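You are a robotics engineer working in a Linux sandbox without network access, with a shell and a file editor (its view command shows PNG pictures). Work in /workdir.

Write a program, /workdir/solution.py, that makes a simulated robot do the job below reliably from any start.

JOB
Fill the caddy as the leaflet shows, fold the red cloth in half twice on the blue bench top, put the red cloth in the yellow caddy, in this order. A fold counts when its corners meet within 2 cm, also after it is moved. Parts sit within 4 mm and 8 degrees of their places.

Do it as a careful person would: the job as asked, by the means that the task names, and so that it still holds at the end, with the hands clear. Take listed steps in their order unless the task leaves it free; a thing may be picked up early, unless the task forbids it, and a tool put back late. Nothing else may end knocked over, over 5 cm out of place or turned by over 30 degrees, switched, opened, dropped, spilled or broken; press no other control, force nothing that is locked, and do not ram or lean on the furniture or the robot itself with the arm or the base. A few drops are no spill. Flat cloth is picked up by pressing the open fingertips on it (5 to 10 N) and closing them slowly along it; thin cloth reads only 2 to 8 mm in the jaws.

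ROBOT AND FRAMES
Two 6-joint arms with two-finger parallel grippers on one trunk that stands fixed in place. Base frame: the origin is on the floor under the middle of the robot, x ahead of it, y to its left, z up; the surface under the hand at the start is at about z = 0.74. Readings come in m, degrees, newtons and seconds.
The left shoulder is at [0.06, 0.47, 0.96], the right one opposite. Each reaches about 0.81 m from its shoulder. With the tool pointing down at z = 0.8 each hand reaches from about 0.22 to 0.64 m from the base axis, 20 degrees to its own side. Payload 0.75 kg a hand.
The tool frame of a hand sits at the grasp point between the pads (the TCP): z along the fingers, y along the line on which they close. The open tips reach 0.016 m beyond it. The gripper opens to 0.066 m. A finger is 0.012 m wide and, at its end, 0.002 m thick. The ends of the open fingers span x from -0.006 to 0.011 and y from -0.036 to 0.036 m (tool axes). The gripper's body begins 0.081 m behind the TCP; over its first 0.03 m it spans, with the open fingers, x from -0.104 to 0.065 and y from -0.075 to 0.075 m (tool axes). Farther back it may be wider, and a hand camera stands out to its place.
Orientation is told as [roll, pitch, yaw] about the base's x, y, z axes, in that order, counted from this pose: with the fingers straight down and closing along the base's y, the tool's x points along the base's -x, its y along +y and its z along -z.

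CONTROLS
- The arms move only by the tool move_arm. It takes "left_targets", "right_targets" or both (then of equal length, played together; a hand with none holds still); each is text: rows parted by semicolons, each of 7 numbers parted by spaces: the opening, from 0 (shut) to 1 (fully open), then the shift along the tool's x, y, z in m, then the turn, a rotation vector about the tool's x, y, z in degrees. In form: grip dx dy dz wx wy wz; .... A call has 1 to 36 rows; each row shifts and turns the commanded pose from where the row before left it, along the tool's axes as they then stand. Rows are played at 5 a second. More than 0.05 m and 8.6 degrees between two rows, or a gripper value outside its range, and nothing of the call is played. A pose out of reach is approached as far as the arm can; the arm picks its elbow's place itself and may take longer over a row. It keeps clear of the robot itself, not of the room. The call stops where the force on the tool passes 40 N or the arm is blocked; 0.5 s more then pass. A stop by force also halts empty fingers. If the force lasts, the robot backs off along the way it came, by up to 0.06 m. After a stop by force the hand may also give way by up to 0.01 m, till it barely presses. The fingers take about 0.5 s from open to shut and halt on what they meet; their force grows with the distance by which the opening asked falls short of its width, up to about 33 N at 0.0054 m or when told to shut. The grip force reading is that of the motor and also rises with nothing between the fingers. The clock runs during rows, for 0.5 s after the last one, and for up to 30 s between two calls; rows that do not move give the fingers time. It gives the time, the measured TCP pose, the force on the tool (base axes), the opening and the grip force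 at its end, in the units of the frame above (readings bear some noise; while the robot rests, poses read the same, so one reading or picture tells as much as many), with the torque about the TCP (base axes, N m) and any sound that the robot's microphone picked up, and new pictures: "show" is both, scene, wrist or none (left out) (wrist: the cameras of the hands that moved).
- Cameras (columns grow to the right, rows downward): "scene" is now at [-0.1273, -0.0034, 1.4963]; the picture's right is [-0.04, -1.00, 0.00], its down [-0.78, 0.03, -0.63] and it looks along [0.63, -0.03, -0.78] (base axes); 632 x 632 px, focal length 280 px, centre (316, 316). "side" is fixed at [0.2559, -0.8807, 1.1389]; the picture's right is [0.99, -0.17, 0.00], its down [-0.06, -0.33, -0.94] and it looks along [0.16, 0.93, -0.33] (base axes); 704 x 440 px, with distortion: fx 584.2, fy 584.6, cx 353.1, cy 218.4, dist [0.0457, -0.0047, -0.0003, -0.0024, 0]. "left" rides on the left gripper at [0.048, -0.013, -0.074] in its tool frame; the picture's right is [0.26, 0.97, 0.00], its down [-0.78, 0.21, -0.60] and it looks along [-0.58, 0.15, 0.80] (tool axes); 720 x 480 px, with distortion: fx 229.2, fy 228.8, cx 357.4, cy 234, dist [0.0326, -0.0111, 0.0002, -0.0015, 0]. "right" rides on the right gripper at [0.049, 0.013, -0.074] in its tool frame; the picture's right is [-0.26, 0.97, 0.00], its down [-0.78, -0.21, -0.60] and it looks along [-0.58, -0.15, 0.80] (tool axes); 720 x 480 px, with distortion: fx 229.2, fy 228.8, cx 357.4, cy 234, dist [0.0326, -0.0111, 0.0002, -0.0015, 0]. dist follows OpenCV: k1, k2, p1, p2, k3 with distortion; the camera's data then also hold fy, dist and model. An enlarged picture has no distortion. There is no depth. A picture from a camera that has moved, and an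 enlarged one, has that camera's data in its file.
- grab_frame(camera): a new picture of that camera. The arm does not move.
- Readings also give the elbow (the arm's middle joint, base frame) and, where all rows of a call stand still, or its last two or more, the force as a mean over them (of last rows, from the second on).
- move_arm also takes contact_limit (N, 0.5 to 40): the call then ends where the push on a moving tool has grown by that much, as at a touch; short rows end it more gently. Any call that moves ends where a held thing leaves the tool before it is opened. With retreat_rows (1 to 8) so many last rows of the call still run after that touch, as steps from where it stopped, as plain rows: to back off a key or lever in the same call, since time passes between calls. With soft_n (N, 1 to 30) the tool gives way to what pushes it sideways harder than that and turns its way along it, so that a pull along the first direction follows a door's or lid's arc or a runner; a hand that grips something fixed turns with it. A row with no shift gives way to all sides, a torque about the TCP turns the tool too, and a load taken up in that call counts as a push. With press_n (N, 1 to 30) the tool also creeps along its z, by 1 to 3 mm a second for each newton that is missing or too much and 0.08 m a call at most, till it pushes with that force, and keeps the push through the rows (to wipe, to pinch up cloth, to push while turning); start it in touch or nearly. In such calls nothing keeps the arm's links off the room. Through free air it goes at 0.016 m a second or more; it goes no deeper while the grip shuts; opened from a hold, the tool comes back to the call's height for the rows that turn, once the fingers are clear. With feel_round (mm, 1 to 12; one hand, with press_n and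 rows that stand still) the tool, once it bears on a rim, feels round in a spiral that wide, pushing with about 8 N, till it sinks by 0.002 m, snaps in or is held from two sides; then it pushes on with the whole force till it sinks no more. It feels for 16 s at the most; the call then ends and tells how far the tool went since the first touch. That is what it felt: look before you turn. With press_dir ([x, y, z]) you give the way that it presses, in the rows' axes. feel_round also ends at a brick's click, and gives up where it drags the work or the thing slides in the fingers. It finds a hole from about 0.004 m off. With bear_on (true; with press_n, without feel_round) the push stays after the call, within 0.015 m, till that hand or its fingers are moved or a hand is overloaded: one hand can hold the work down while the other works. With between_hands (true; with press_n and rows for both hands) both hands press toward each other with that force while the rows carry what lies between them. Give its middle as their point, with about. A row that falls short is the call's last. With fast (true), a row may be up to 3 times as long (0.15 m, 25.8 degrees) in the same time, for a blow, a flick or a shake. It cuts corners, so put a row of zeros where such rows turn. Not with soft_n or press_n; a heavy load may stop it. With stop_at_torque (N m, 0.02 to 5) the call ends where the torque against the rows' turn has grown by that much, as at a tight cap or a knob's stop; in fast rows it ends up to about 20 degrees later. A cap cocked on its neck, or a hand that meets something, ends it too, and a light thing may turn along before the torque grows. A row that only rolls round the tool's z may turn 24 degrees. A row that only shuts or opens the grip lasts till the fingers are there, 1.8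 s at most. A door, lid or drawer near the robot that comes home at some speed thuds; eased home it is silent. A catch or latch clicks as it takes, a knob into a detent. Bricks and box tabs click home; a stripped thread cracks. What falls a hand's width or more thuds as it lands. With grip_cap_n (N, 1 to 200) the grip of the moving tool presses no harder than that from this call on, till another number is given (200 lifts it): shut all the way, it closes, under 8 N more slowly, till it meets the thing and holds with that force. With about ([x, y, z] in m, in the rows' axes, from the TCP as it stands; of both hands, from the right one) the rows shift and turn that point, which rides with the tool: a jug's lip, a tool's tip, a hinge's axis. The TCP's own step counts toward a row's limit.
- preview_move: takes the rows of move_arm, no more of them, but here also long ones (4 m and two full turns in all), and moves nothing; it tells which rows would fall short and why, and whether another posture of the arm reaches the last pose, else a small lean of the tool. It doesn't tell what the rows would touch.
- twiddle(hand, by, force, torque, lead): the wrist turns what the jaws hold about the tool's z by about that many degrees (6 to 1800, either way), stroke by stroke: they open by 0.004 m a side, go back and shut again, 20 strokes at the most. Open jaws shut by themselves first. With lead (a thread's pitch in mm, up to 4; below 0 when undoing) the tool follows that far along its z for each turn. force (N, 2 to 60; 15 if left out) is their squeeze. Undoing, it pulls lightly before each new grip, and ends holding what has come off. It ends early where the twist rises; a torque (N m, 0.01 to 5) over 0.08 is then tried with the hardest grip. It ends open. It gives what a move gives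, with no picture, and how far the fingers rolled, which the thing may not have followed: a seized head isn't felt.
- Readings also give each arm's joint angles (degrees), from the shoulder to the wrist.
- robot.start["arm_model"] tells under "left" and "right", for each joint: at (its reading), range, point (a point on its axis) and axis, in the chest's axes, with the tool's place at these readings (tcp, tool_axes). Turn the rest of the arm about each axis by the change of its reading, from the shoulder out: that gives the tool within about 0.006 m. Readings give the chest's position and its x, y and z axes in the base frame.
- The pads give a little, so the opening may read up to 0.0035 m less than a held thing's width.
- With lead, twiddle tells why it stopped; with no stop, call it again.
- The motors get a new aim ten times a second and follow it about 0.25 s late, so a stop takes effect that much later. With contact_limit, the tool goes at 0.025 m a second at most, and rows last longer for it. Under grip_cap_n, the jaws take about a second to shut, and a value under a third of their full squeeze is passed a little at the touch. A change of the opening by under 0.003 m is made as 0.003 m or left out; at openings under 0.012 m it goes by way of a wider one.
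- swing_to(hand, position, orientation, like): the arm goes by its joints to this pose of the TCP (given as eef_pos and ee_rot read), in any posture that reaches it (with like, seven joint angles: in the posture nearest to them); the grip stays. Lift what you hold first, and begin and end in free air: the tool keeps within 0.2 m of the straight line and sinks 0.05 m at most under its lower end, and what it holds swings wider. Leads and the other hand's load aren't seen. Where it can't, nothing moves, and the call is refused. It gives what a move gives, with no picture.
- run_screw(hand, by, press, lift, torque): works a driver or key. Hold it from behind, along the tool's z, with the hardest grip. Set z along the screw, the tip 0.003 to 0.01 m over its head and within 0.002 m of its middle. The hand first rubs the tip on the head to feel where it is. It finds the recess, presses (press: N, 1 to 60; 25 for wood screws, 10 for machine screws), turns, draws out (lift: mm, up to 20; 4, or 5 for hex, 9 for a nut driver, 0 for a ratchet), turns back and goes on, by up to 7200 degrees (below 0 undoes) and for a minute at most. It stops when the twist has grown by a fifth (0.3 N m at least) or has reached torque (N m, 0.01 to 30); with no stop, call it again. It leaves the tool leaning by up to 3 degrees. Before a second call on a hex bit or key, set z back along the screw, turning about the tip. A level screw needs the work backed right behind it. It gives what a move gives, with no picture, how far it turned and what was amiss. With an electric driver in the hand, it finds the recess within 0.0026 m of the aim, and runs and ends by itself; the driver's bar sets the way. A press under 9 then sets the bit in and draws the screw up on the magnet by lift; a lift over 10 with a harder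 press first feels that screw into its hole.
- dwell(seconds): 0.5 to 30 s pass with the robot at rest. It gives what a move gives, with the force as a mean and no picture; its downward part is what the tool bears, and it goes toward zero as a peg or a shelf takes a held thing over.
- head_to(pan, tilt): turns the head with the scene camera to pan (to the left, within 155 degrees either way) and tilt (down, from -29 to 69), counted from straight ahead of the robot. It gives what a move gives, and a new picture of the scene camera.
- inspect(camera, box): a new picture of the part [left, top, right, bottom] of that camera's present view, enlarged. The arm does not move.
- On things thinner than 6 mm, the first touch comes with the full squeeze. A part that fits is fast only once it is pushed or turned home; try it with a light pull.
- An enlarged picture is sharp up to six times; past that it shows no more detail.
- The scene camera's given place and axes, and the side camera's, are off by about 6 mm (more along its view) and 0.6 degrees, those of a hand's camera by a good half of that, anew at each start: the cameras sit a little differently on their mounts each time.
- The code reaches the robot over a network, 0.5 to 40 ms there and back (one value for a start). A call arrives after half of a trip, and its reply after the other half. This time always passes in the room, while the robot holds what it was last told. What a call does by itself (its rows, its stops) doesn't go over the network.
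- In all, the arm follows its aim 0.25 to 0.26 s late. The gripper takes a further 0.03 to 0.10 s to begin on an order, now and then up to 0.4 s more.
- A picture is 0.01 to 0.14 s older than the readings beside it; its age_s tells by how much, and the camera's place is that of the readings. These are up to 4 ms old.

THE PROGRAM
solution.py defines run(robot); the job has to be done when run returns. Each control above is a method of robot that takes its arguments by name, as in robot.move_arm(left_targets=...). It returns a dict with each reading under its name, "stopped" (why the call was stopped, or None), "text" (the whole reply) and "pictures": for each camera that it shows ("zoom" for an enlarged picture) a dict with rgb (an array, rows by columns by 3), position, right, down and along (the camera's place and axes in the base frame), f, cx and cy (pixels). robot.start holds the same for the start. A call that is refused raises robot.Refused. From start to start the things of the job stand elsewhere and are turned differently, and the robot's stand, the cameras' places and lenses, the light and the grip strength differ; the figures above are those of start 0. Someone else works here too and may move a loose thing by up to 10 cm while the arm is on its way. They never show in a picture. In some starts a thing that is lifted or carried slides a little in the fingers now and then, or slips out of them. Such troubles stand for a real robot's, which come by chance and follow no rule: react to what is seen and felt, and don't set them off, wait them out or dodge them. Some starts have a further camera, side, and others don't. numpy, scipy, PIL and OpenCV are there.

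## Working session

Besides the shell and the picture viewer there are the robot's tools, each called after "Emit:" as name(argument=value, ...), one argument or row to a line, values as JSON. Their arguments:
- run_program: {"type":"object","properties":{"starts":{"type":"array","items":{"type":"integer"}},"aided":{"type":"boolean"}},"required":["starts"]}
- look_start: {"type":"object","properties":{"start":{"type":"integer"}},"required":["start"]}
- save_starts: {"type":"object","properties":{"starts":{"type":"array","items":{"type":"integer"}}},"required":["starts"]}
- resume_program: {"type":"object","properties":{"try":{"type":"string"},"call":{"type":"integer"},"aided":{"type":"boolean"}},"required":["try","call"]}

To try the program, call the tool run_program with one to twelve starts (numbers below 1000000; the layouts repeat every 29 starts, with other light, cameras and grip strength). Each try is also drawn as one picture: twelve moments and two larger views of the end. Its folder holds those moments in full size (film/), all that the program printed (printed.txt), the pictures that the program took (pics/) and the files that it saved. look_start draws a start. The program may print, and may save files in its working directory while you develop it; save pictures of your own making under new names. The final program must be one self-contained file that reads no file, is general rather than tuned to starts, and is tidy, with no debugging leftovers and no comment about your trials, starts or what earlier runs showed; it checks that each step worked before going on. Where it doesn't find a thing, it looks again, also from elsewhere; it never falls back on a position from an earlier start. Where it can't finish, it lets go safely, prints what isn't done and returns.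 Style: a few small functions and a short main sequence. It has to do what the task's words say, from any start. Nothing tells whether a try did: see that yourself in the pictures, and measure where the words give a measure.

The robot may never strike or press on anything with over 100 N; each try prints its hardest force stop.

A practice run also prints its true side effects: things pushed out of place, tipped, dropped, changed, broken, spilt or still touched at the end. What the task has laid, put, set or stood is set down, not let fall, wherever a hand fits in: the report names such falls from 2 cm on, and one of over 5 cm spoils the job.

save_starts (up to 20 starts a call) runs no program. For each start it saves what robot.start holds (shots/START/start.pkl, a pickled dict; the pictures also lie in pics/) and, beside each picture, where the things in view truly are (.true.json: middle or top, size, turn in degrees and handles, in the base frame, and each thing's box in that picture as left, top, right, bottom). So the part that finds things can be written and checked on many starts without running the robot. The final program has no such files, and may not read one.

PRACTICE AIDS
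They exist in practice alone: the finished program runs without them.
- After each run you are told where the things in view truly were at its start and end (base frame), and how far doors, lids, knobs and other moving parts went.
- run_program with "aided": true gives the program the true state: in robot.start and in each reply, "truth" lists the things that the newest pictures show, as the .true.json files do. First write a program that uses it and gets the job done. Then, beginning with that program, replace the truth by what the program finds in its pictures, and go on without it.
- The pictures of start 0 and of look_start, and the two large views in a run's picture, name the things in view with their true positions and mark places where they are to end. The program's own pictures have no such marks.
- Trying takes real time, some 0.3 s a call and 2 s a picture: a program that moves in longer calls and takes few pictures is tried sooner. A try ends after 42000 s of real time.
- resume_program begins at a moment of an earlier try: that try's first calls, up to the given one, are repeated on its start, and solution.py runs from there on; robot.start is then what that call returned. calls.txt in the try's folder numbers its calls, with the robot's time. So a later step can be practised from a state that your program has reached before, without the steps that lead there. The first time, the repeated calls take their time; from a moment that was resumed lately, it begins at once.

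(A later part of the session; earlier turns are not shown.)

View /workdir/v/a.png

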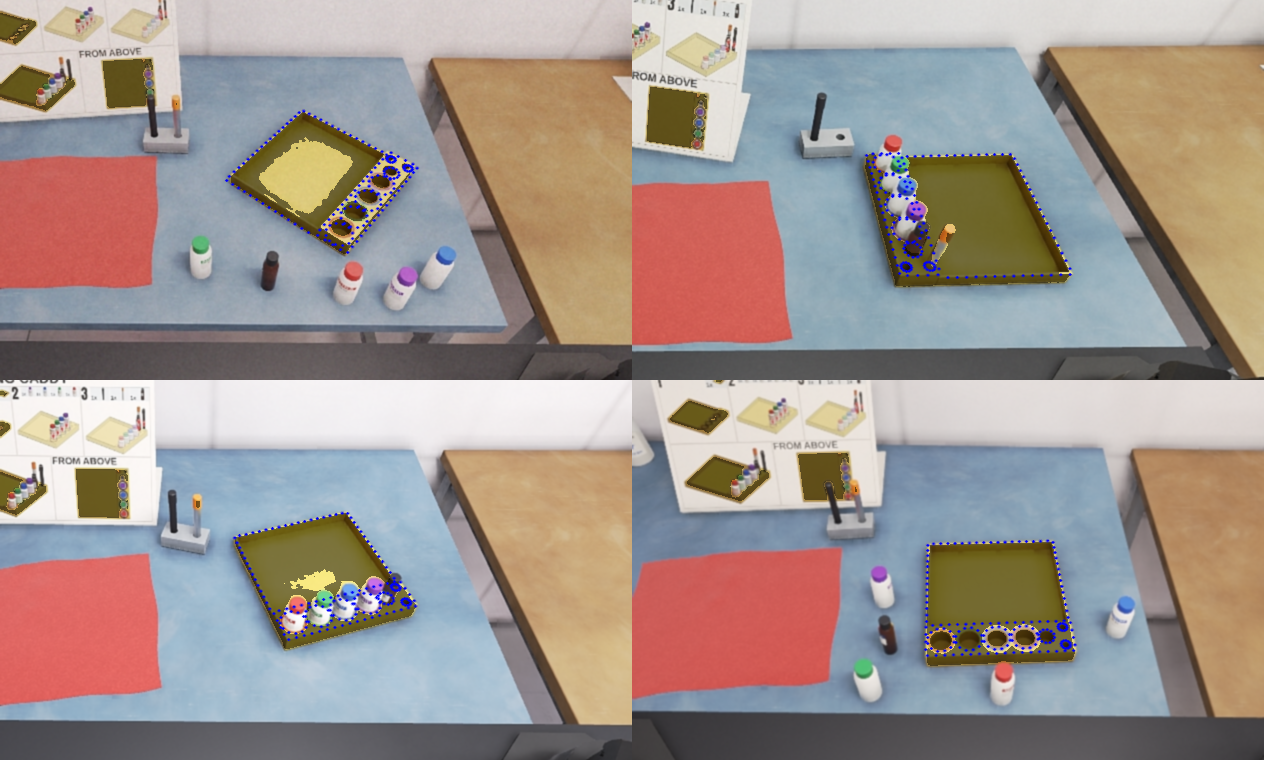

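```bash
cd /workdir; cat mk.sh; cat src/a_base.py src/b_view.py
```

```text
#!/bin/bash
cd /workdir; cat src/a_base.py src/b_view.py src/b_item.py src/c_arm.py $(for f in "$@"; do echo src/$f.py; done) > solution.py; python3 -m py_compile solution.py; date
"""Fill the sampling caddy, fold the cloth twice and lay it in the caddy.

Poses are 4 x 4 matrices in the base frame; lengths are in metres.
"""
import collections
import itertools

import cv2
import numpy as np
from scipy.spatial.transform import Rotation

inv, norm, rad = np.linalg.inv, np.linalg.norm, np.radians
UP = np.array([0.0, 0.0, 1.0])
DOWN = np.diag([-1.0, 1.0, -1.0])   # the tool's axes with the fingers straight down
BENCH = 0.74
RIM = 0.034                         # height of the caddy's block of holes
FLOOR = 0.005                       # height of the caddy's floor
HOLES = {                           # x, y and radius in the caddy's frame, as the leaflet shows
    "red": (0.1, -0.099, 0.0185), "green": (0.1, -0.052, 0.0185),
    "blue": (0.1, -0.005, 0.0185), "purple": (0.1, 0.042, 0.0185),
    "spirit": (0.1, 0.079, 0.0134), "thermometer": (0.0825, 0.109, 0.0077),
    "marker": (0.1175, 0.109, 0.0077)}


class Trouble(Exception):
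    """A step did not work."""


# ---------------------------------------------------------------- geometry

def turn(vector):
    return Rotation.from_rotvec(vector).as_matrix()


def frame(axes=np.eye(3), origin=(0, 0, 0)):
    pose = np.eye(4)
    pose[:3, :3], pose[:3, 3] = axes, origin
    return pose


def nudge(step):
    """The pose of a shift and a rotation vector."""
    return frame(turn(step[3:6]), step[:3])


def twist(pose):
    return np.r_[pose[:3, 3], Rotation.from_matrix(pose[:3, :3]).as_rotvec()]


def apply(pose, points):
    return np.asarray(points) @ pose[:3, :3].T + pose[:3, 3]


def apply_each(poses, edges):
    return np.einsum("kij,snj->skni", poses[:, :3, :3], edges) + poses[:, None, :3, 3]


def shifted(pose, by):
    return frame(pose[:3, :3], pose[:3, 3] + by)


def gap(start, goal):
    """Shift and rotation vector from one pose to another, in base axes."""
    return np.r_[(goal - start)[:3, 3], twist(goal @ inv(start))[3:]]


def blend(start, goal, share):
    step = gap(start, goal) * share
    return frame(turn(step[3:]) @ start[:3, :3], start[:3, 3] + step[:3])


def unit(vector):
    return vector / (norm(vector, axis=-1, keepdims=True) + 1e-12)


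def heading(vector):
    return np.arctan2(vector[1], vector[0])


def along(angle):
    return np.array([np.cos(angle), np.sin(angle), 0.0])


def tool_pose(point, yaw, tilt=0.0):
    """The fingers lean from straight down toward `yaw` and close level, across it."""
    return frame(turn(UP * yaw) @ turn([0, -tilt, 0]) @ DOWN, point)


def slopes(function, at):
    """The value of a function and its Jacobian."""
    value = function(at)
    return value, np.stack([(function(at + 1e-5 * e) - value) / 1e-5 for e in np.eye(len(at))], 1)


# ---------------------------------------------------------------- pictures

class View:
    """A picture with its camera's pose and lens."""

    def __init__(self, picture):
        axes = np.c_[picture["right"], picture["down"], picture["along"]]
        self.rgb = cv2.GaussianBlur(picture["rgb"].astype(np.float32), (0, 0), 0.8)
        self.told = frame(Rotation.from_matrix(axes).as_matrix(), picture["position"])
        self.pose = self.told
        self.focal = np.array([picture["f"], picture.get("fy", picture["f"])])
        self.centre = np.array([picture["cx"], picture["cy"]]) - 0.5
        self.dist = np.array(picture.get("dist", np.zeros(5)), float)

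    def pixel(self, points, pose=None):
        """Where points of the base frame show; those behind the camera fall outside."""
        local = apply(inv(self.pose if pose is None else pose), points)
        x, y = (np.clip(local[..., i] / np.maximum(local[..., 2], 1e-4), -2.2, 2.2) for i in (0, 1))
        k1, k2, p1, p2, k3 = self.dist
        r = np.minimum(x * x + y * y, 4)
        return self.centre + self.focal * np.stack(
            [x * k + 2 * p1 * x * y + p2 * (r + 2 * x * x), y * k + p1 * (r + 2 * y * y) + 2 * p2 * x * y], -1)

    def on_plane(self, pixels, height):
        """The points at a given height that show at pixels of an undistorted picture."""
        flat = (pixels - self.centre) / self.focal
        rays = np.insert(flat, 2, 1, axis=-1) @ self.pose[:3, :3].T
        return self.pose[:3, 3] + rays * (height - self.pose[2, 3]) / rays[..., 2:]

    def outline(self, mask, height):
        """The outline of the mask's largest patch, taken to lie at a given height."""
        mask = cv2.morphologyEx(mask.astype(np.uint8), cv2.MORPH_CLOSE, np.ones((3, 3)))
        patches = cv2.findContours(mask, cv2.RETR_EXTERNAL, cv2.CHAIN_APPROX_NONE)[0]
        if not patches:
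            raise Trouble("nothing of that colour is in view")
        return self.on_plane(max(patches, key=cv2.contourArea)[:, 0], height)

    def box(self, points):
        """The part of the picture that holds the points."""
        pixels, size = self.pixel(points), np.array(self.rgb.shape[1::-1])
        low, high = np.clip(pixels.min(0), 0, size), np.clip(pixels.max(0), 0, size)
        half = size / 2 * np.clip(((high - low) / size).max(), 1 / 6, 1)
        middle = np.clip((low + high) / 2, half, size - half)
        return [int(round(v)) for v in np.r_[middle - half, middle + half]]


def sample(image, pixels):
    pixels = pixels.astype(np.float32)
    return cv2.remap(image, pixels[..., 0], pixels[..., 1], cv2.INTER_LINEAR, borderValue=(np.nan,) * 4)


def yellowness(rgb):
    """About 1 on the caddy's top faces, less on its sides, below 0 on the bench."""
    yellow = np.minimum(rgb[..., 0], rgb[..., 1]) - rgb[..., 2]
    return yellow / max(np.percentile(yellow, 98), 40)


def middles(ends):
    """Middle and outward normal of short edges given by the pixels of their two ends."""
    return ends.mean(0), unit((ends[1] - ends[0])[..., ::-1] * [-1, 1])


def fit_edges(project, strength, spread, reaches):
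    """Fit a model's edges to a picture.

    project(x) gives the edges' ends in pixels, strength(pixels) the step across them along
    rows of pixels; spread is the prior's deviation of x. Gives x, its information matrix and
    which edges were met.
    """
    x, prior = np.zeros(len(spread)), np.diag(1 / np.square(spread))
    for reach in reaches:
        middle, normal = middles(project(x))
        steps = np.arange(-reach - 2, reach + 2.1, 0.5)
        step = np.nan_to_num(strength(middle[:, None] + steps[:, None] * normal[:, None]))
        peaks = (step[:, 1:-1] > 1) & (step[:, 1:-1] >= np.maximum(step[:, :-2], step[:, 2:]))
        steps, seen = steps[2:-2], peaks.any(1)
        best = np.argmax(peaks * (step * np.exp(-0.5 * (steps / reach) ** 2))[:, 1:-1], 1) + 1
        before, peak, after = (step[np.arange(len(step)), best + i] for i in (-1, 0, 1))
        fine = 0.25 * np.clip((before - after) / np.minimum(before - 2 * peak + after, -1e-6), -2, 2)
        found = middle + (steps[best] + fine)[:, None] * normal
        for scale in reach / np.array([3, 3, 5, 5]):
            miss, slope = slopes(lambda y: ((project(y).mean(0) - found) * normal).sum(1), x)
            weight = seen / (2 * scale * (1 + (miss / scale) ** 2)) ** 2
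            information = slope.T @ (slope * weight[:, None])
            x = x - np.linalg.solve(information + prior, slope.T @ (weight * miss) + prior @ x)
    return x, information, seen & (np.abs(miss) < reaches[-1] / 3)


# ---------------------------------------------------------------- the caddy

def caddy_edges():
    """Short edges round the caddy's top faces, which lie to their left."""
    block = [(0.07, -0.124), (0.13, -0.124), (0.13, 0.124), (0.07, 0.124), (0.07, -0.124)]
    wall = [(0.06, 0.124), (-0.13, 0.124), (-0.13, -0.124), (0.06, -0.124)]
    points, ways = [], []
    for corners, height in ((block, RIM), (wall, 0.0255)):
        for a, b in itertools.pairwise(np.c_[corners, [height] * len(corners)]):
            count = int(norm(b - a) / 0.007)
            points += [a + (b - a) * (i + 0.5) / count for i in range(count)]
            ways += [unit(b - a)] * count
    for (x, y, radius), angle in itertools.product(HOLES.values(), rad(np.arange(0, 360, 15))):
        points.append([x, y, RIM] + along(angle) * (0.0227 if radius > 0.015 else radius))
        ways.append(along(angle - np.pi / 2))
    return np.array(points) + 0.0005 * np.array([-1, 1])[:, None, None] * ways


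CADDY_EDGES = caddy_edges()


def best_overlap(view, poses):
    """Of many poses of the caddy, the one whose edges lie best on the picture's."""
    score = np.clip(2 * yellowness(view.rgb) - 0.4, -0.4, 0.6) * (view.rgb.max(2) > 60)
    score = cv2.GaussianBlur(score.astype(np.float32), (0, 0), 2)
    middle, normal = middles(view.pixel(apply_each(poses, CADDY_EDGES[:, ::2])))
    return poses[np.argmax(np.nansum(sample(score, middle - 3 * normal) - sample(score, middle + 3 * normal), 1))]


def fit_caddy(view, caddy, spread=(0.01, 0.04), reaches=(14, 8, 5, 3, 3)):
    """The camera pose from which the caddy looks as it does, its information, and the edges met."""
    yellow, edges = yellowness(view.rgb), apply(caddy, CADDY_EDGES)

    def strength(pixels):
        rows = sample(yellow, pixels)
        return (rows[:, :-4] - rows[:, 4:]) / 0.12 * (rows[:, 2:-2] > 0.3)

    x, information, met = fit_edges(lambda x: view.pixel(edges, view.pose @ nudge(x)),
                                    strength, np.repeat(spread, 3), reaches)
    return view.pose @ nudge(x), information, met


def find_caddy(view):
    """Search a scene picture for the caddy: its pose, and how many of its edges were met."""
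    red, green, blue = view.rgb.transpose(2, 0, 1)
    outline = view.outline((green - blue > 0.42 * red) & (red > 0.9 * green) & (red > 40), BENCH + 0.02)
    (x, y), _, angle = cv2.minAreaRect(outline[:, :2].astype(np.float32))
    shifts, fits = np.arange(-0.021, 0.022, 0.003), []
    for quarter in (0, 90, 180, 270):
        caddy = best_overlap(view, np.array([
            frame(turn(UP * rad(angle + quarter + off)), (x + dx, y + dy, BENCH))
            for off in (-3, -1.5, 0, 1.5, 3) for dx in shifts for dy in shifts]))
        pose, _, met = fit_caddy(view, caddy, (0.02, 0.03))
        fits.append((view.pose @ inv(pose) @ caddy, met.sum()))
    return max(fits, key=lambda fit: fit[1])


def levelled(pose):
    """The same pose, flat on the bench."""
    return frame(turn(UP * heading(pose[:, 0])), (pose[0, 3], pose[1, 3], BENCH))


# ---------------------------------------------------------------- the cloth

def redness(rgb):
    """About 0.6 on the cloth; below 0.2 on the bench, the caddy and wood."""
    red, green, blue = np.moveaxis(rgb, -1, 0)
    return (red - green - np.abs(green - blue)) / (red + 20)


def cloth_outline(view, height=BENCH + 0.002):
    return view.outline(redness(view.rgb) > 0.2, height)


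def corners_of(outline):
    """An outline's four corners: near left, near right, far right, far left."""
    angle = rad((cv2.minAreaRect(outline[:, :2].astype(np.float32))[2] + 45) % 90 - 45)
    return np.array([outline[np.argmax(outline @ along(angle + way))] for way in rad([135, 225, 315, 45])])


def fit_outline(view, outline, spread=(0.008, 0.015), reaches=(24, 12, 6, 4)):
    """The camera pose from which the cloth's outline looks as it does, its information, and the edges met."""
    red, edges = redness(view.rgb), np.stack([outline[:-12:8], outline[12::8]])

    def strength(pixels):
        rows = sample(red, pixels)
        return (rows[:, :-4] - rows[:, 4:]) / 0.1 * (sample(view.rgb.max(2), pixels)[:, 4:] > 70)

    x, information, met = fit_edges(lambda x: view.pixel(edges, view.pose @ nudge(x)),
                                    strength, np.repeat(spread, 3), reaches)
    return view.pose @ nudge(x), information, met
```

```bash
cd /workdir; cat src/b_item.py src/c_arm.py
```

```text
# ---------------------------------------------------------------- the parts

Part = collections.namedtuple("Part", "name cap body height radius shoulder cap_radius cap_foot grip label")
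BOTTLE = (0.085, 0.0177, 0.06, 0.0135, 0.07, 0.087, 0.053)
PEN = (0.125, 0.0067, 0.1, 0.0077, 0.1, 0.114, None)
PARTS = [*(Part(colour, colour, "white", *BOTTLE) for colour in ("purple", "blue", "green", "red")),
         Part("spirit", "black", "black", 0.089, 0.0124, 0.062, 0.0095, 0.072, 0.089, 0.038),
         Part("thermometer", "orange", "grey", *PEN), Part("marker", "black", "black", *PEN)]

PALETTE = {"purple": (170, 88, 208), "blue": (80, 135, 222), "green": (80, 187, 117), "red": (217, 86, 85),
           "orange": (235, 150, 55), "black": (62, 57, 62), "white": (205, 205, 208), "grey": (128, 126, 134),
           "bench": (130, 155, 180), "yellow": (200, 175, 50)}


def colours(view):
    """For each pixel, the number of the nearest colour of the palette; the bench sets the white balance."""
    def tone(rgb):
        return np.log(np.asarray(rgb) + 12) @ [[1, 0, 0.1], [-1, 1, 0.1], [0, -1, 0.1]]

    bench = view.rgb[(view.rgb[..., 2] > 1.08 * view.rgb[..., 0]) & (view.rgb[..., 2] > 80)]
    tones = tone(view.rgb / np.median(bench, 0) * PALETTE["bench"])
    return np.argmin([norm(tones - tone(rgb), axis=2) for rgb in PALETTE.values()], 0)


def likeness(view, tones, part, poses):
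    """For each pose, how well the colours on and round the part's cap and body fit, from 0 to 1."""
    feet, axes = poses[:, None, :3, 3], poses[:, None, :3, 2]
    sides = unit(np.cross(axes, feet - view.pose[:3, 3]))

    def share(colour, heights, widths):
        height, width = np.array(list(itertools.product(heights, widths))).T[..., None]
        mask = (tones == list(PALETTE).index(colour)).astype(np.float32)
        return np.nan_to_num(sample(mask, view.pixel(feet + axes * height + sides * width))).mean(1)

    cap, body = np.linspace(part.cap_foot, part.height, 4), np.linspace(part.height - 0.08, part.cap_foot - 0.025, 5)
    inside, outside = np.array([-0.7, 0, 0.7]), np.array([-1, 1])
    return (share(part.cap, cap, inside * part.cap_radius) * (0.3 + 0.7 * share(part.body, body, inside * part.radius))
            * (1 - share(part.cap, cap, outside * (part.cap_radius + 0.003)))
            * (1 - share(part.cap, [part.height + 1.5 * part.cap_radius + 0.004], inside * part.cap_radius) / 2)
            * (1 - share(part.body, body, outside * (part.radius + 0.003))))


def find_part(view, part):
    """The likeliest pose of a part that stands or lies in a scene picture, and its likeness."""
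    tones = colours(view)
    pixels = np.argwhere(tones[::2, ::2] == list(PALETTE).index(part.cap))[:, ::-1] * 2
    best = (np.eye(4), 0)
    postures = [np.eye(3)] + [turn(UP * yaw) @ turn([0, np.pi / 2, 0]) for yaw in rad(np.arange(0, 360, 10))]
    for axes in postures:
        reach = axes[:, 2] * (part.cap_foot + part.height) / 2
        feet = view.on_plane(pixels, BENCH + 0.002 + max(reach[2], part.radius)) - reach
        feet = feet[(feet[:, 0] > 0.17) & (feet[:, 0] < 0.8)][:30000]
        if len(feet):
            poses = np.tile(frame(axes), (len(feet), 1, 1))
            poses[:, :3, 3] = feet
            scores = likeness(view, tones, part, poses) * (1 if axes[2, 2] > 0.5 else 0.55)
            best = max(best, (poses[scores.argmax()], scores.max()), key=lambda fit: fit[1])
    return best


def part_edges(part, eye):
    """Short edges on a part's outline and under its cap, seen from a point; all in the part's frame."""
    facing, edges = heading(eye), []
    for radius, low, high in ((part.radius, 0.001, part.shoulder), (part.cap_radius, part.cap_foot, part.height - 0.001)):
        half = np.arccos(min(radius / norm(eye[:2]), 1))
        for side, z in itertools.product((-half, half), np.arange(low + 0.002, high - 0.002, 0.002)):
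            edges.append([along(facing + side) * radius + UP * (z + end) for end in (0, 0.0005)])
        rims = [(low, eye[2] > 0 or low > 0.001)] + [(high, eye[2] < high)] * (low > 0.001)
        for z, near in rims:
            for angle in np.linspace(-half, half, 20) if near else np.linspace(half, 2 * np.pi - half, 28):
                edges.append([along(facing + angle + end) * radius + UP * z for end in (-0.02, 0.02)])
    return np.transpose(edges, (1, 0, 2))


def contrast(before, after):
    """Over 1 where two colours differ clearly."""
    return norm(before - after, axis=-1) / (0.0125 * (before + after).mean(-1) + 2)


def fit_part(view, part, pose, spread):
    """A part's pose (origin at its foot) fitted to a picture, and the share of its edges that were met.

    The spread bounds the shift of its top and its lean from the given pose.
    """
    edges = part_edges(part, apply(inv(pose), view.pose[:3, 3])) - UP * part.height
    smooth, blurred = (cv2.GaussianBlur(view.rgb, (0, 0), sigma) for sigma in (1, 2.5))
    steps = np.random.default_rng(0).uniform(-1, 1, (3000, 6)) * np.r_[spread, 0]
    tops = pose @ frame(origin=UP * part.height) @ np.array([nudge(step) for step in steps])
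    middle, normal = middles(view.pixel(apply_each(tops, edges[:, ::2])))
    scores = np.nansum(np.minimum(contrast(sample(blurred, middle + 2 * normal), sample(blurred, middle - 2 * normal)), 6), 1)

    def strength(pixels):
        rows = sample(smooth, pixels)
        return np.log2(1 + contrast(rows[:, :-4], rows[:, 4:]))

    fits = []
    for top in tops[np.argsort(-scores)[:6]]:
        x, _, met = fit_edges(lambda x: view.pixel(apply(top @ nudge(np.r_[x, 0]), edges)), strength,
                              np.array(spread) / 2, (10, 6, 4, 3, 3))
        fits.append((top @ nudge(np.r_[x, 0]) @ frame(origin=-UP * part.height), met.mean()))
    return max(fits, key=lambda fit: fit[1])


def label_heading(view, part, foot):
    """The way that a standing bottle's label faces, or None if it is hidden."""
    angles = heading(view.pose[:3, 3] - foot) + rad(np.arange(-70, 71))
    ring = foot + np.array([along(angle) for angle in angles]) * part.radius
    band, plain = (np.log(sample(view.rgb, view.pixel(ring + UP * (z + np.linspace(-0.0025, 0.0025, 6))[:, None, None])) + 10)
                   for z in (part.label, 0.026))
    printed = np.clip(norm(band - plain.mean(0), axis=2).max(0), 0, 1.1) - 0.55
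    ways = angles[70] + rad(np.arange(-135, 136))
    scores = (np.abs(ways[:, None] - angles) <= rad(65)) @ printed
    return ways[scores > scores.max() - 0.01].mean() if scores.max() > 4 else None
# ---------------------------------------------------------------- the arms

JOINTS = [0, 1, 3, 4, 5, 6]
STRETCH = 0.588                     # the wrist's greatest working distance from the shoulder
STIFFNESS = np.array([43, 150, 130, 10, 37, 10])   # of the joints, N m per radian
TIP = frame(origin=(0.0025, 0, 0.016))              # between the fingertips
WRIST = 0.2                         # from the wrist to the TCP


class Arm:
    """One arm. It learns how the true hand differs from the readings and makes up for friction."""

    def __init__(self, cell, side):
        self.cell, self.side = cell, side
        model, chest = cell.reply["arm_model"][side], np.array(cell.reply["chest position"])
        self.pivots = np.array(model["point"])[JOINTS] + chest
        self.axes = unit(np.array(model["axis"])[JOINTS])
        self.zero = rad(model["at"])[JOINTS]
        self.limits = rad(model["range"])[JOINTS]
        self.rest = frame(Rotation.from_matrix(np.transpose(model["tool_axes"])).as_matrix(), model["tcp"] + chest)
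        self.shoulder = self.pivots[1]
        self.aim = self.read()
        self.mount = inv(self.aim) @ View(cell.reply["pictures"][side]).told
        # Errors: six joint offsets, the camera's mount, and the arm's place in the scene camera's frame.
        self.errors = np.zeros(16)
        self.doubt = np.diag(np.square([0.01, 0.012, 0.02, 0.04, 0.03, 0.04, 0.003, 0.003, 0.004,
                                        0.006, 0.006, 0.006, 0.008, 0.008, 0.002, 0.01]))
        self.leaning = np.zeros(6)  # the way each joint moved last
        self.stopped = False
        self.grip = 1.0

    def reading(self, name):
        return self.cell.reply[f"{self.side}_{name}"]

    def read(self):
        axes = Rotation.from_euler("xyz", self.reading("ee_rot"), degrees=True).as_matrix()
        return frame(axes @ DOWN, self.reading("eef_pos"))

    def chain(self, angles):
        """The tool's pose at these joint angles, and its Jacobian."""
        pose, pivots, axes = np.eye(4), [], []
        for pivot, axis, spin in zip(self.pivots, self.axes, turn(self.axes * (angles - self.zero)[:, None])):
            pivots.append(apply(pose, pivot))
            axes.append(pose[:3, :3] @ axis)
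            pose = pose @ frame(spin, pivot - spin @ pivot)
        pose = pose @ self.rest
        return pose, np.c_[np.cross(axes, pose[:3, 3] - pivots), axes].T

    def solve(self, goal, angles):
        """Joint angles near the given ones that reach the goal."""
        for _ in range(40):
            pose, jacobian = self.chain(angles)
            miss = gap(pose, goal)
            if norm(miss) < 2e-5:
                return angles
            step = np.linalg.solve(jacobian.T @ jacobian + 1e-6 * np.eye(6), jacobian.T @ miss)
            angles = angles + step * min(1, 0.3 / norm(step))
        raise Trouble(f"the {self.side} hand can't reach {goal[:3, 3].round(2)}")

    def angles(self):
        return self.solve(self.read(), rad(self.reading("joint angles"))[JOINTS])

    def stand(self, errors):
        return frame(turn(UP * errors[15]), errors[12:15] + self.shoulder) @ frame(origin=-self.shoulder)

    def hand(self, angles=None, errors=None):
        """The true pose of the tool."""
        errors = self.errors if errors is None else errors
        return self.stand(errors) @ self.chain((self.angles() if angles is None else angles) + errors[:6])[0]

    def eye(self, angles=None, errors=None):
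        """The true pose of the hand's camera."""
        return self.hand(angles, errors) @ self.mount @ nudge((self.errors if errors is None else errors)[6:12])

    def motors(self, goal, near):
        """The joint readings at which the tool truly is at the goal."""
        return self.solve(inv(self.stand(self.errors)) @ goal, near + self.errors[:6]) - self.errors[:6]

    def learn(self, mismatch, noise):
        """Update the errors so that a measurement's mismatch shrinks (a Kalman step)."""
        miss, slope = slopes(mismatch, self.errors)
        gain = self.doubt @ slope.T @ inv(slope @ self.doubt @ slope.T + noise)
        self.errors = self.errors - gain @ miss
        self.doubt = self.doubt - gain @ slope @ self.doubt + np.diag([1e-6] * 6 + [0] * 10)

    def learn_eye(self, eye, information):
        angles = self.angles()
        self.learn(lambda errors: twist(inv(eye) @ self.eye(angles, errors)),
                   inv(information + np.eye(6)) + np.diag(np.repeat([0.0008, 0.0025], 3) ** 2))

    def lag(self, angles, leaning):
        """How far the joints rest from their aims, by weight and by friction."""
        lever = norm(self.chain(angles)[0][:2, 3] - self.shoulder[:2]) - 0.05 * abs(np.sin(angles[[1, 2, 4]].sum()))
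        sag = np.array([0, 2.8 * lever, 0.35, 0, 0, 0])
        return rad(sag - leaning * np.array([0.13, 0.15 + 1.8 * lever, 0.55, 0.2, 0.3, 0.25]))

    def bearing(self, point):
        return heading(point - self.shoulder)

    def reaches(self, pose, stretch=STRETCH):
        return norm(pose[:3, 3] - WRIST * pose[:3, 2] - self.shoulder) <= stretch

    def least_tilt(self, point):
        """The least lean from straight down with which the tool reaches a point (inf: it can't)."""
        return next((tilt for tilt in rad(np.arange(0, 71, 2))
                     if self.reaches(tool_pose(point, self.bearing(point), tilt))), np.inf)

    def aims(self, path):
        """The poses to command so that the tool truly follows a path."""
        angles = self.angles()
        bias = 0 if self.stopped else angles - self.solve(self.aim, angles) - self.lag(angles, self.leaning)
        aims = []
        for pose in path:
            ahead = self.motors(pose, angles)
            self.leaning = np.where(np.abs(ahead - angles) > rad(0.04), np.sign(ahead - angles), self.leaning)
            angles = ahead
            aims.append(self.chain(angles - self.lag(angles, self.leaning) - bias)[0])
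        return aims

    def move(self, *goals, **options):
        return self.cell.move({self: goals}, **options)

    def settle(self, goal, within=0.002, tries=4):
        for _ in range(tries):
            if norm(gap(self.hand(), goal) * np.repeat([1, 0.1], 3)) < within:
                break
            self.move(goal)

    def jaws(self, *openings, **options):
        """Work the fingers, one row for each opening, while the tool stays."""
        return self.cell.play({self: [(self.aim, opening) for opening in openings]}, **options)

    def press(self, pose, newtons):
        """Bear down on a surface with the fingertips of a pose, learning its height. Gives the aim without the push."""
        for attempt in range(5):
            self.settle(shifted(pose, UP * 0.012), 0.003)
            self.move(pose, step=0.004)
            light, angles = self.aim, self.angles()
            give = self.chain(angles)[1][2] * newtons / STIFFNESS
            self.cell.play({self: [(self.chain(self.solve(light, angles) - give * share)[0], self.grip)
                                   for share in (0.4, 0.7, 1, 1)]})
            angles, before = self.angles(), self.hand()
            self.learn(lambda errors: ((self.hand(angles, errors) - pose) @ TIP)[2:3, 3], [[0.001 ** 2]])
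            if abs(before[2, 3] - pose[2, 3]) < 0.0025:
                return light
            self.cell.play({self: [(light, self.grip)]})
        raise Trouble(f"the {self.side} hand doesn't find the bench")

    def creep(self, point, shift):
        """Shift a point of the tool by a few millimetres, without reversing the shoulder or elbow."""
        angles = self.angles()
        pose, jacobian = self.chain(angles + self.errors[:6])
        lever = jacobian[:3] + np.cross(jacobian[3:].T, pose[:3, :3] @ point).T
        step = np.linalg.solve(jacobian, [0, 0, shift[2], 0, 0, 0])
        step[1:3] *= step[1:3] * self.leaning[1:3] > 0
        step[[0, 4]] += np.linalg.solve(lever[:2, [0, 4]], (shift - lever @ step)[:2])
        before, self.leaning = self.leaning, np.where(np.abs(step) > rad(0.03), np.sign(step), self.leaning)
        step += 0.8 * (self.lag(angles, before) - self.lag(angles, self.leaning))
        self.cell.play({self: [(self.chain(self.solve(self.aim, angles) + step)[0], self.grip)]})

    def posture(self, goal):
        """The joint readings for a pose, with the elbow up and all joints within their ranges."""
        side = 1 if self.side == "left" else -1
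        bearing = self.bearing(goal[:3, 3])
        spin = (bearing - heading(goal[:3, 1]) + 1.5 * np.pi) % (2 * np.pi) - np.pi
        angles = self.motors(goal, np.array([-side * bearing, 0.4, 1.3, 0, 1.2, -side * spin]))
        if np.any(np.abs(angles - self.limits.mean(1)) > np.diff(self.limits)[:, 0] / 2 - rad(4)):
            raise Trouble(f"the {self.side} arm has no posture for {goal[:3, 3].round(2)}")
        return angles

    def swing(self, goal):
        """Go through free air to a pose, by the joints; this also tells the arm's aim anew."""
        angles = self.posture(goal)
        self.leaning = np.sign(angles - self.angles())
        aim = self.chain(angles - self.lag(angles, self.leaning))[0]
        euler = Rotation.from_matrix(aim[:3, :3] @ DOWN).as_euler("xyz", degrees=True)
        self.cell.call("swing_to", hand=self.side, position=aim[:3, 3].tolist(), orientation=euler.tolist(),
                       like=np.insert(np.degrees(angles), 2, 0).tolist())
        self.aim, self.stopped = aim, False

    def carry(self, goal):
        """Go gently to a pose by the joints, never below the lower end."""
        start, end = self.angles(), self.posture(goal)
        count = int(np.abs(end - start).max() / rad(5)) + 2
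        path = [self.hand(angles) for angles in np.linspace(start, end, count)]
        low = min(path[0][2, 3], goal[2, 3])
        self.move(*(shifted(pose, UP * max(0, low - pose[2, 3])) for pose in path[1:]))

    def park(self):
        side = 1 if self.side == "left" else -1
        aside = tool_pose((0.27, 0.62 * side, 1.08), rad(35 * side))
        if norm(gap(self.hand(), aside)[:3]) > 0.05:
            self.swing(aside)

    def look(self, points=None):
        """A picture of the hand's camera, enlarged on the points if any are given."""
        view = self.cell.picture(self.side, self.eye(), points)
        view.pose = self.eye()
        return view

    def sight(self, points=None):
        """Measure the camera's pose on the caddy and learn from it."""
        view, caddy = self.look(points), self.cell.caddy
        if self.doubt[3:6, 3:6].trace() > 1e-3:
            spins = turn(rad(list(itertools.product(range(-8, 9), range(-8, 9), range(-6, 7, 2)))))
            seen = best_overlap(view, np.array([view.pose @ frame(s) @ inv(view.pose) @ caddy for s in spins]))
            view.pose = caddy @ inv(seen) @ view.pose
        view.pose, information, met = fit_caddy(view, caddy)
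        if met.sum() < 60:
            return None
        self.learn_eye(view.pose, information)
        return view


class Cell:
    """The robot and what it knows of the bench."""

    def __init__(self, robot):
        self.robot, self.reply = robot, robot.start
        self.lenses = {name: View(picture) for name, picture in robot.start["pictures"].items()}
        self.left, self.right = self.arms = [Arm(self, side) for side in ("left", "right")]
        self.scene_error = np.eye(4)
        self.caddy = None

    def call(self, control, **arguments):
        reply = getattr(self.robot, control)(**arguments)
        if "left_eef_pos" in reply:
            self.reply = reply
        return reply

    def picture(self, camera, pose, points):
        if points is None:
            return View(self.call("grab_frame", camera=camera)["pictures"][camera])
        self.lenses[camera].pose = pose
        return View(self.call("inspect", camera=camera, box=self.lenses[camera].box(points))["pictures"]["zoom"])

    def scene(self, points=None):
        """A picture of the scene camera, enlarged on the points if any are given."""
        view = self.picture("scene", self.scene_error @ self.lenses["scene"].told, points)
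        view.pose = self.scene_error @ view.told
        return view

    def play(self, rows, **options):
        """Command each arm's list of (pose, opening)."""
        aims, texts = {arm: arm.aim for arm in rows}, {arm: [] for arm in rows}
        for row in zip(*rows.values()):
            steps = [gap(aims[arm], pose) for arm, (pose, _) in zip(rows, row)]
            parts = 1 + int(max(max(norm(step[:3]) / 0.049, norm(step[3:]) / rad(8.4)) for step in steps))
            for arm, (pose, opening) in zip(rows, row):
                poses = [blend(aims[arm], pose, i / parts) for i in range(parts + 1)]
                for a, b in itertools.pairwise(poses):
                    step = twist(inv(a) @ b) * np.repeat([1, 180 / np.pi], 3)
                    texts[arm].append((" ".join(f"{v:.5f}" for v in [opening, *step]), b, opening))
                aims[arm] = pose
        for first in range(0, len(texts[arm]), 36):
            batch = {arm: text[first:first + 36] for arm, text in texts.items()}
            reply = self.call("move_arm", **options,
                              **{f"{arm.side}_targets": ";".join(r[0] for r in text) for arm, text in batch.items()})
            for arm, text in batch.items():
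                _, aim, arm.grip = text[-1]
                arm.stopped = bool(reply["stopped"])
                arm.aim = arm.read() if arm.stopped else aim
            if reply["stopped"]:
                raise Trouble(reply["stopped"])

    def move(self, goals, step=0.035, **options):
        """Take arms together along straight lines through their lists of true poses."""
        paths, starts = {arm: [] for arm in goals}, [arm.hand() for arm in goals]
        for ends in zip(*goals.values()):
            steps = [gap(a, b) for a, b in zip(starts, ends)]
            parts = 1 + int(max(max(norm(s[:3]) / step, norm(s[3:]) / rad(7)) for s in steps))
            for arm, a, b in zip(goals, starts, ends):
                paths[arm] += [blend(a, b, (i + 1) / parts) for i in range(parts)]
            starts = ends
        return self.play({arm: [(aim, arm.grip) for aim in arm.aims(path)] for arm, path in paths.items()}, **options)


def caddy_corners(caddy, margin=0.0):
    return apply(caddy, list(itertools.product((-0.13 - margin, 0.13 + margin), (-0.124 - margin, 0.124 + margin), (0, RIM))))


def survey(cell):
    """Find the caddy, and level the scene camera on it."""
    for arm in cell.arms:
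        arm.park()
    cell.lenses["scene"] = wide = View(cell.call("head_to", pan=0, tilt=50)["pictures"]["scene"])
    seen, met = find_caddy(cell.scene(caddy_corners(find_caddy(wide)[0], 0.04)))
    cell.caddy = levelled(seen)
    cell.scene_error = cell.caddy @ inv(seen) @ cell.scene_error


def calibrate(arm):
    """Look at the caddy from several postures to learn the arm's errors."""
    middle = arm.cell.caddy[:3, 3]
    bearing = arm.bearing(middle)
    distance = norm((middle - arm.shoulder)[:2])
    for height, back, swerve, spin in ((0.28, 0.1, 0, 0), (0.2, 0.06, 0.12, -50), (0.2, 0.06, -0.12, 50), (0.24, 0.2, 0, 0)):
        point = arm.shoulder + along(bearing + swerve) * min(distance - back, 0.6 - back)
        point[2] = BENCH + height
        tilt = np.clip(np.arctan2(norm((middle - point)[:2]), height) - rad(30), 0, rad(30))
        pose = tool_pose(point, heading(middle - point), tilt) @ frame(turn(UP * rad(spin)))
        arm.swing(pose)
        arm.sight(caddy_corners(arm.cell.caddy, 0.04) if arm.doubt[3:6, 3:6].trace() < 1e-3 else None)
```

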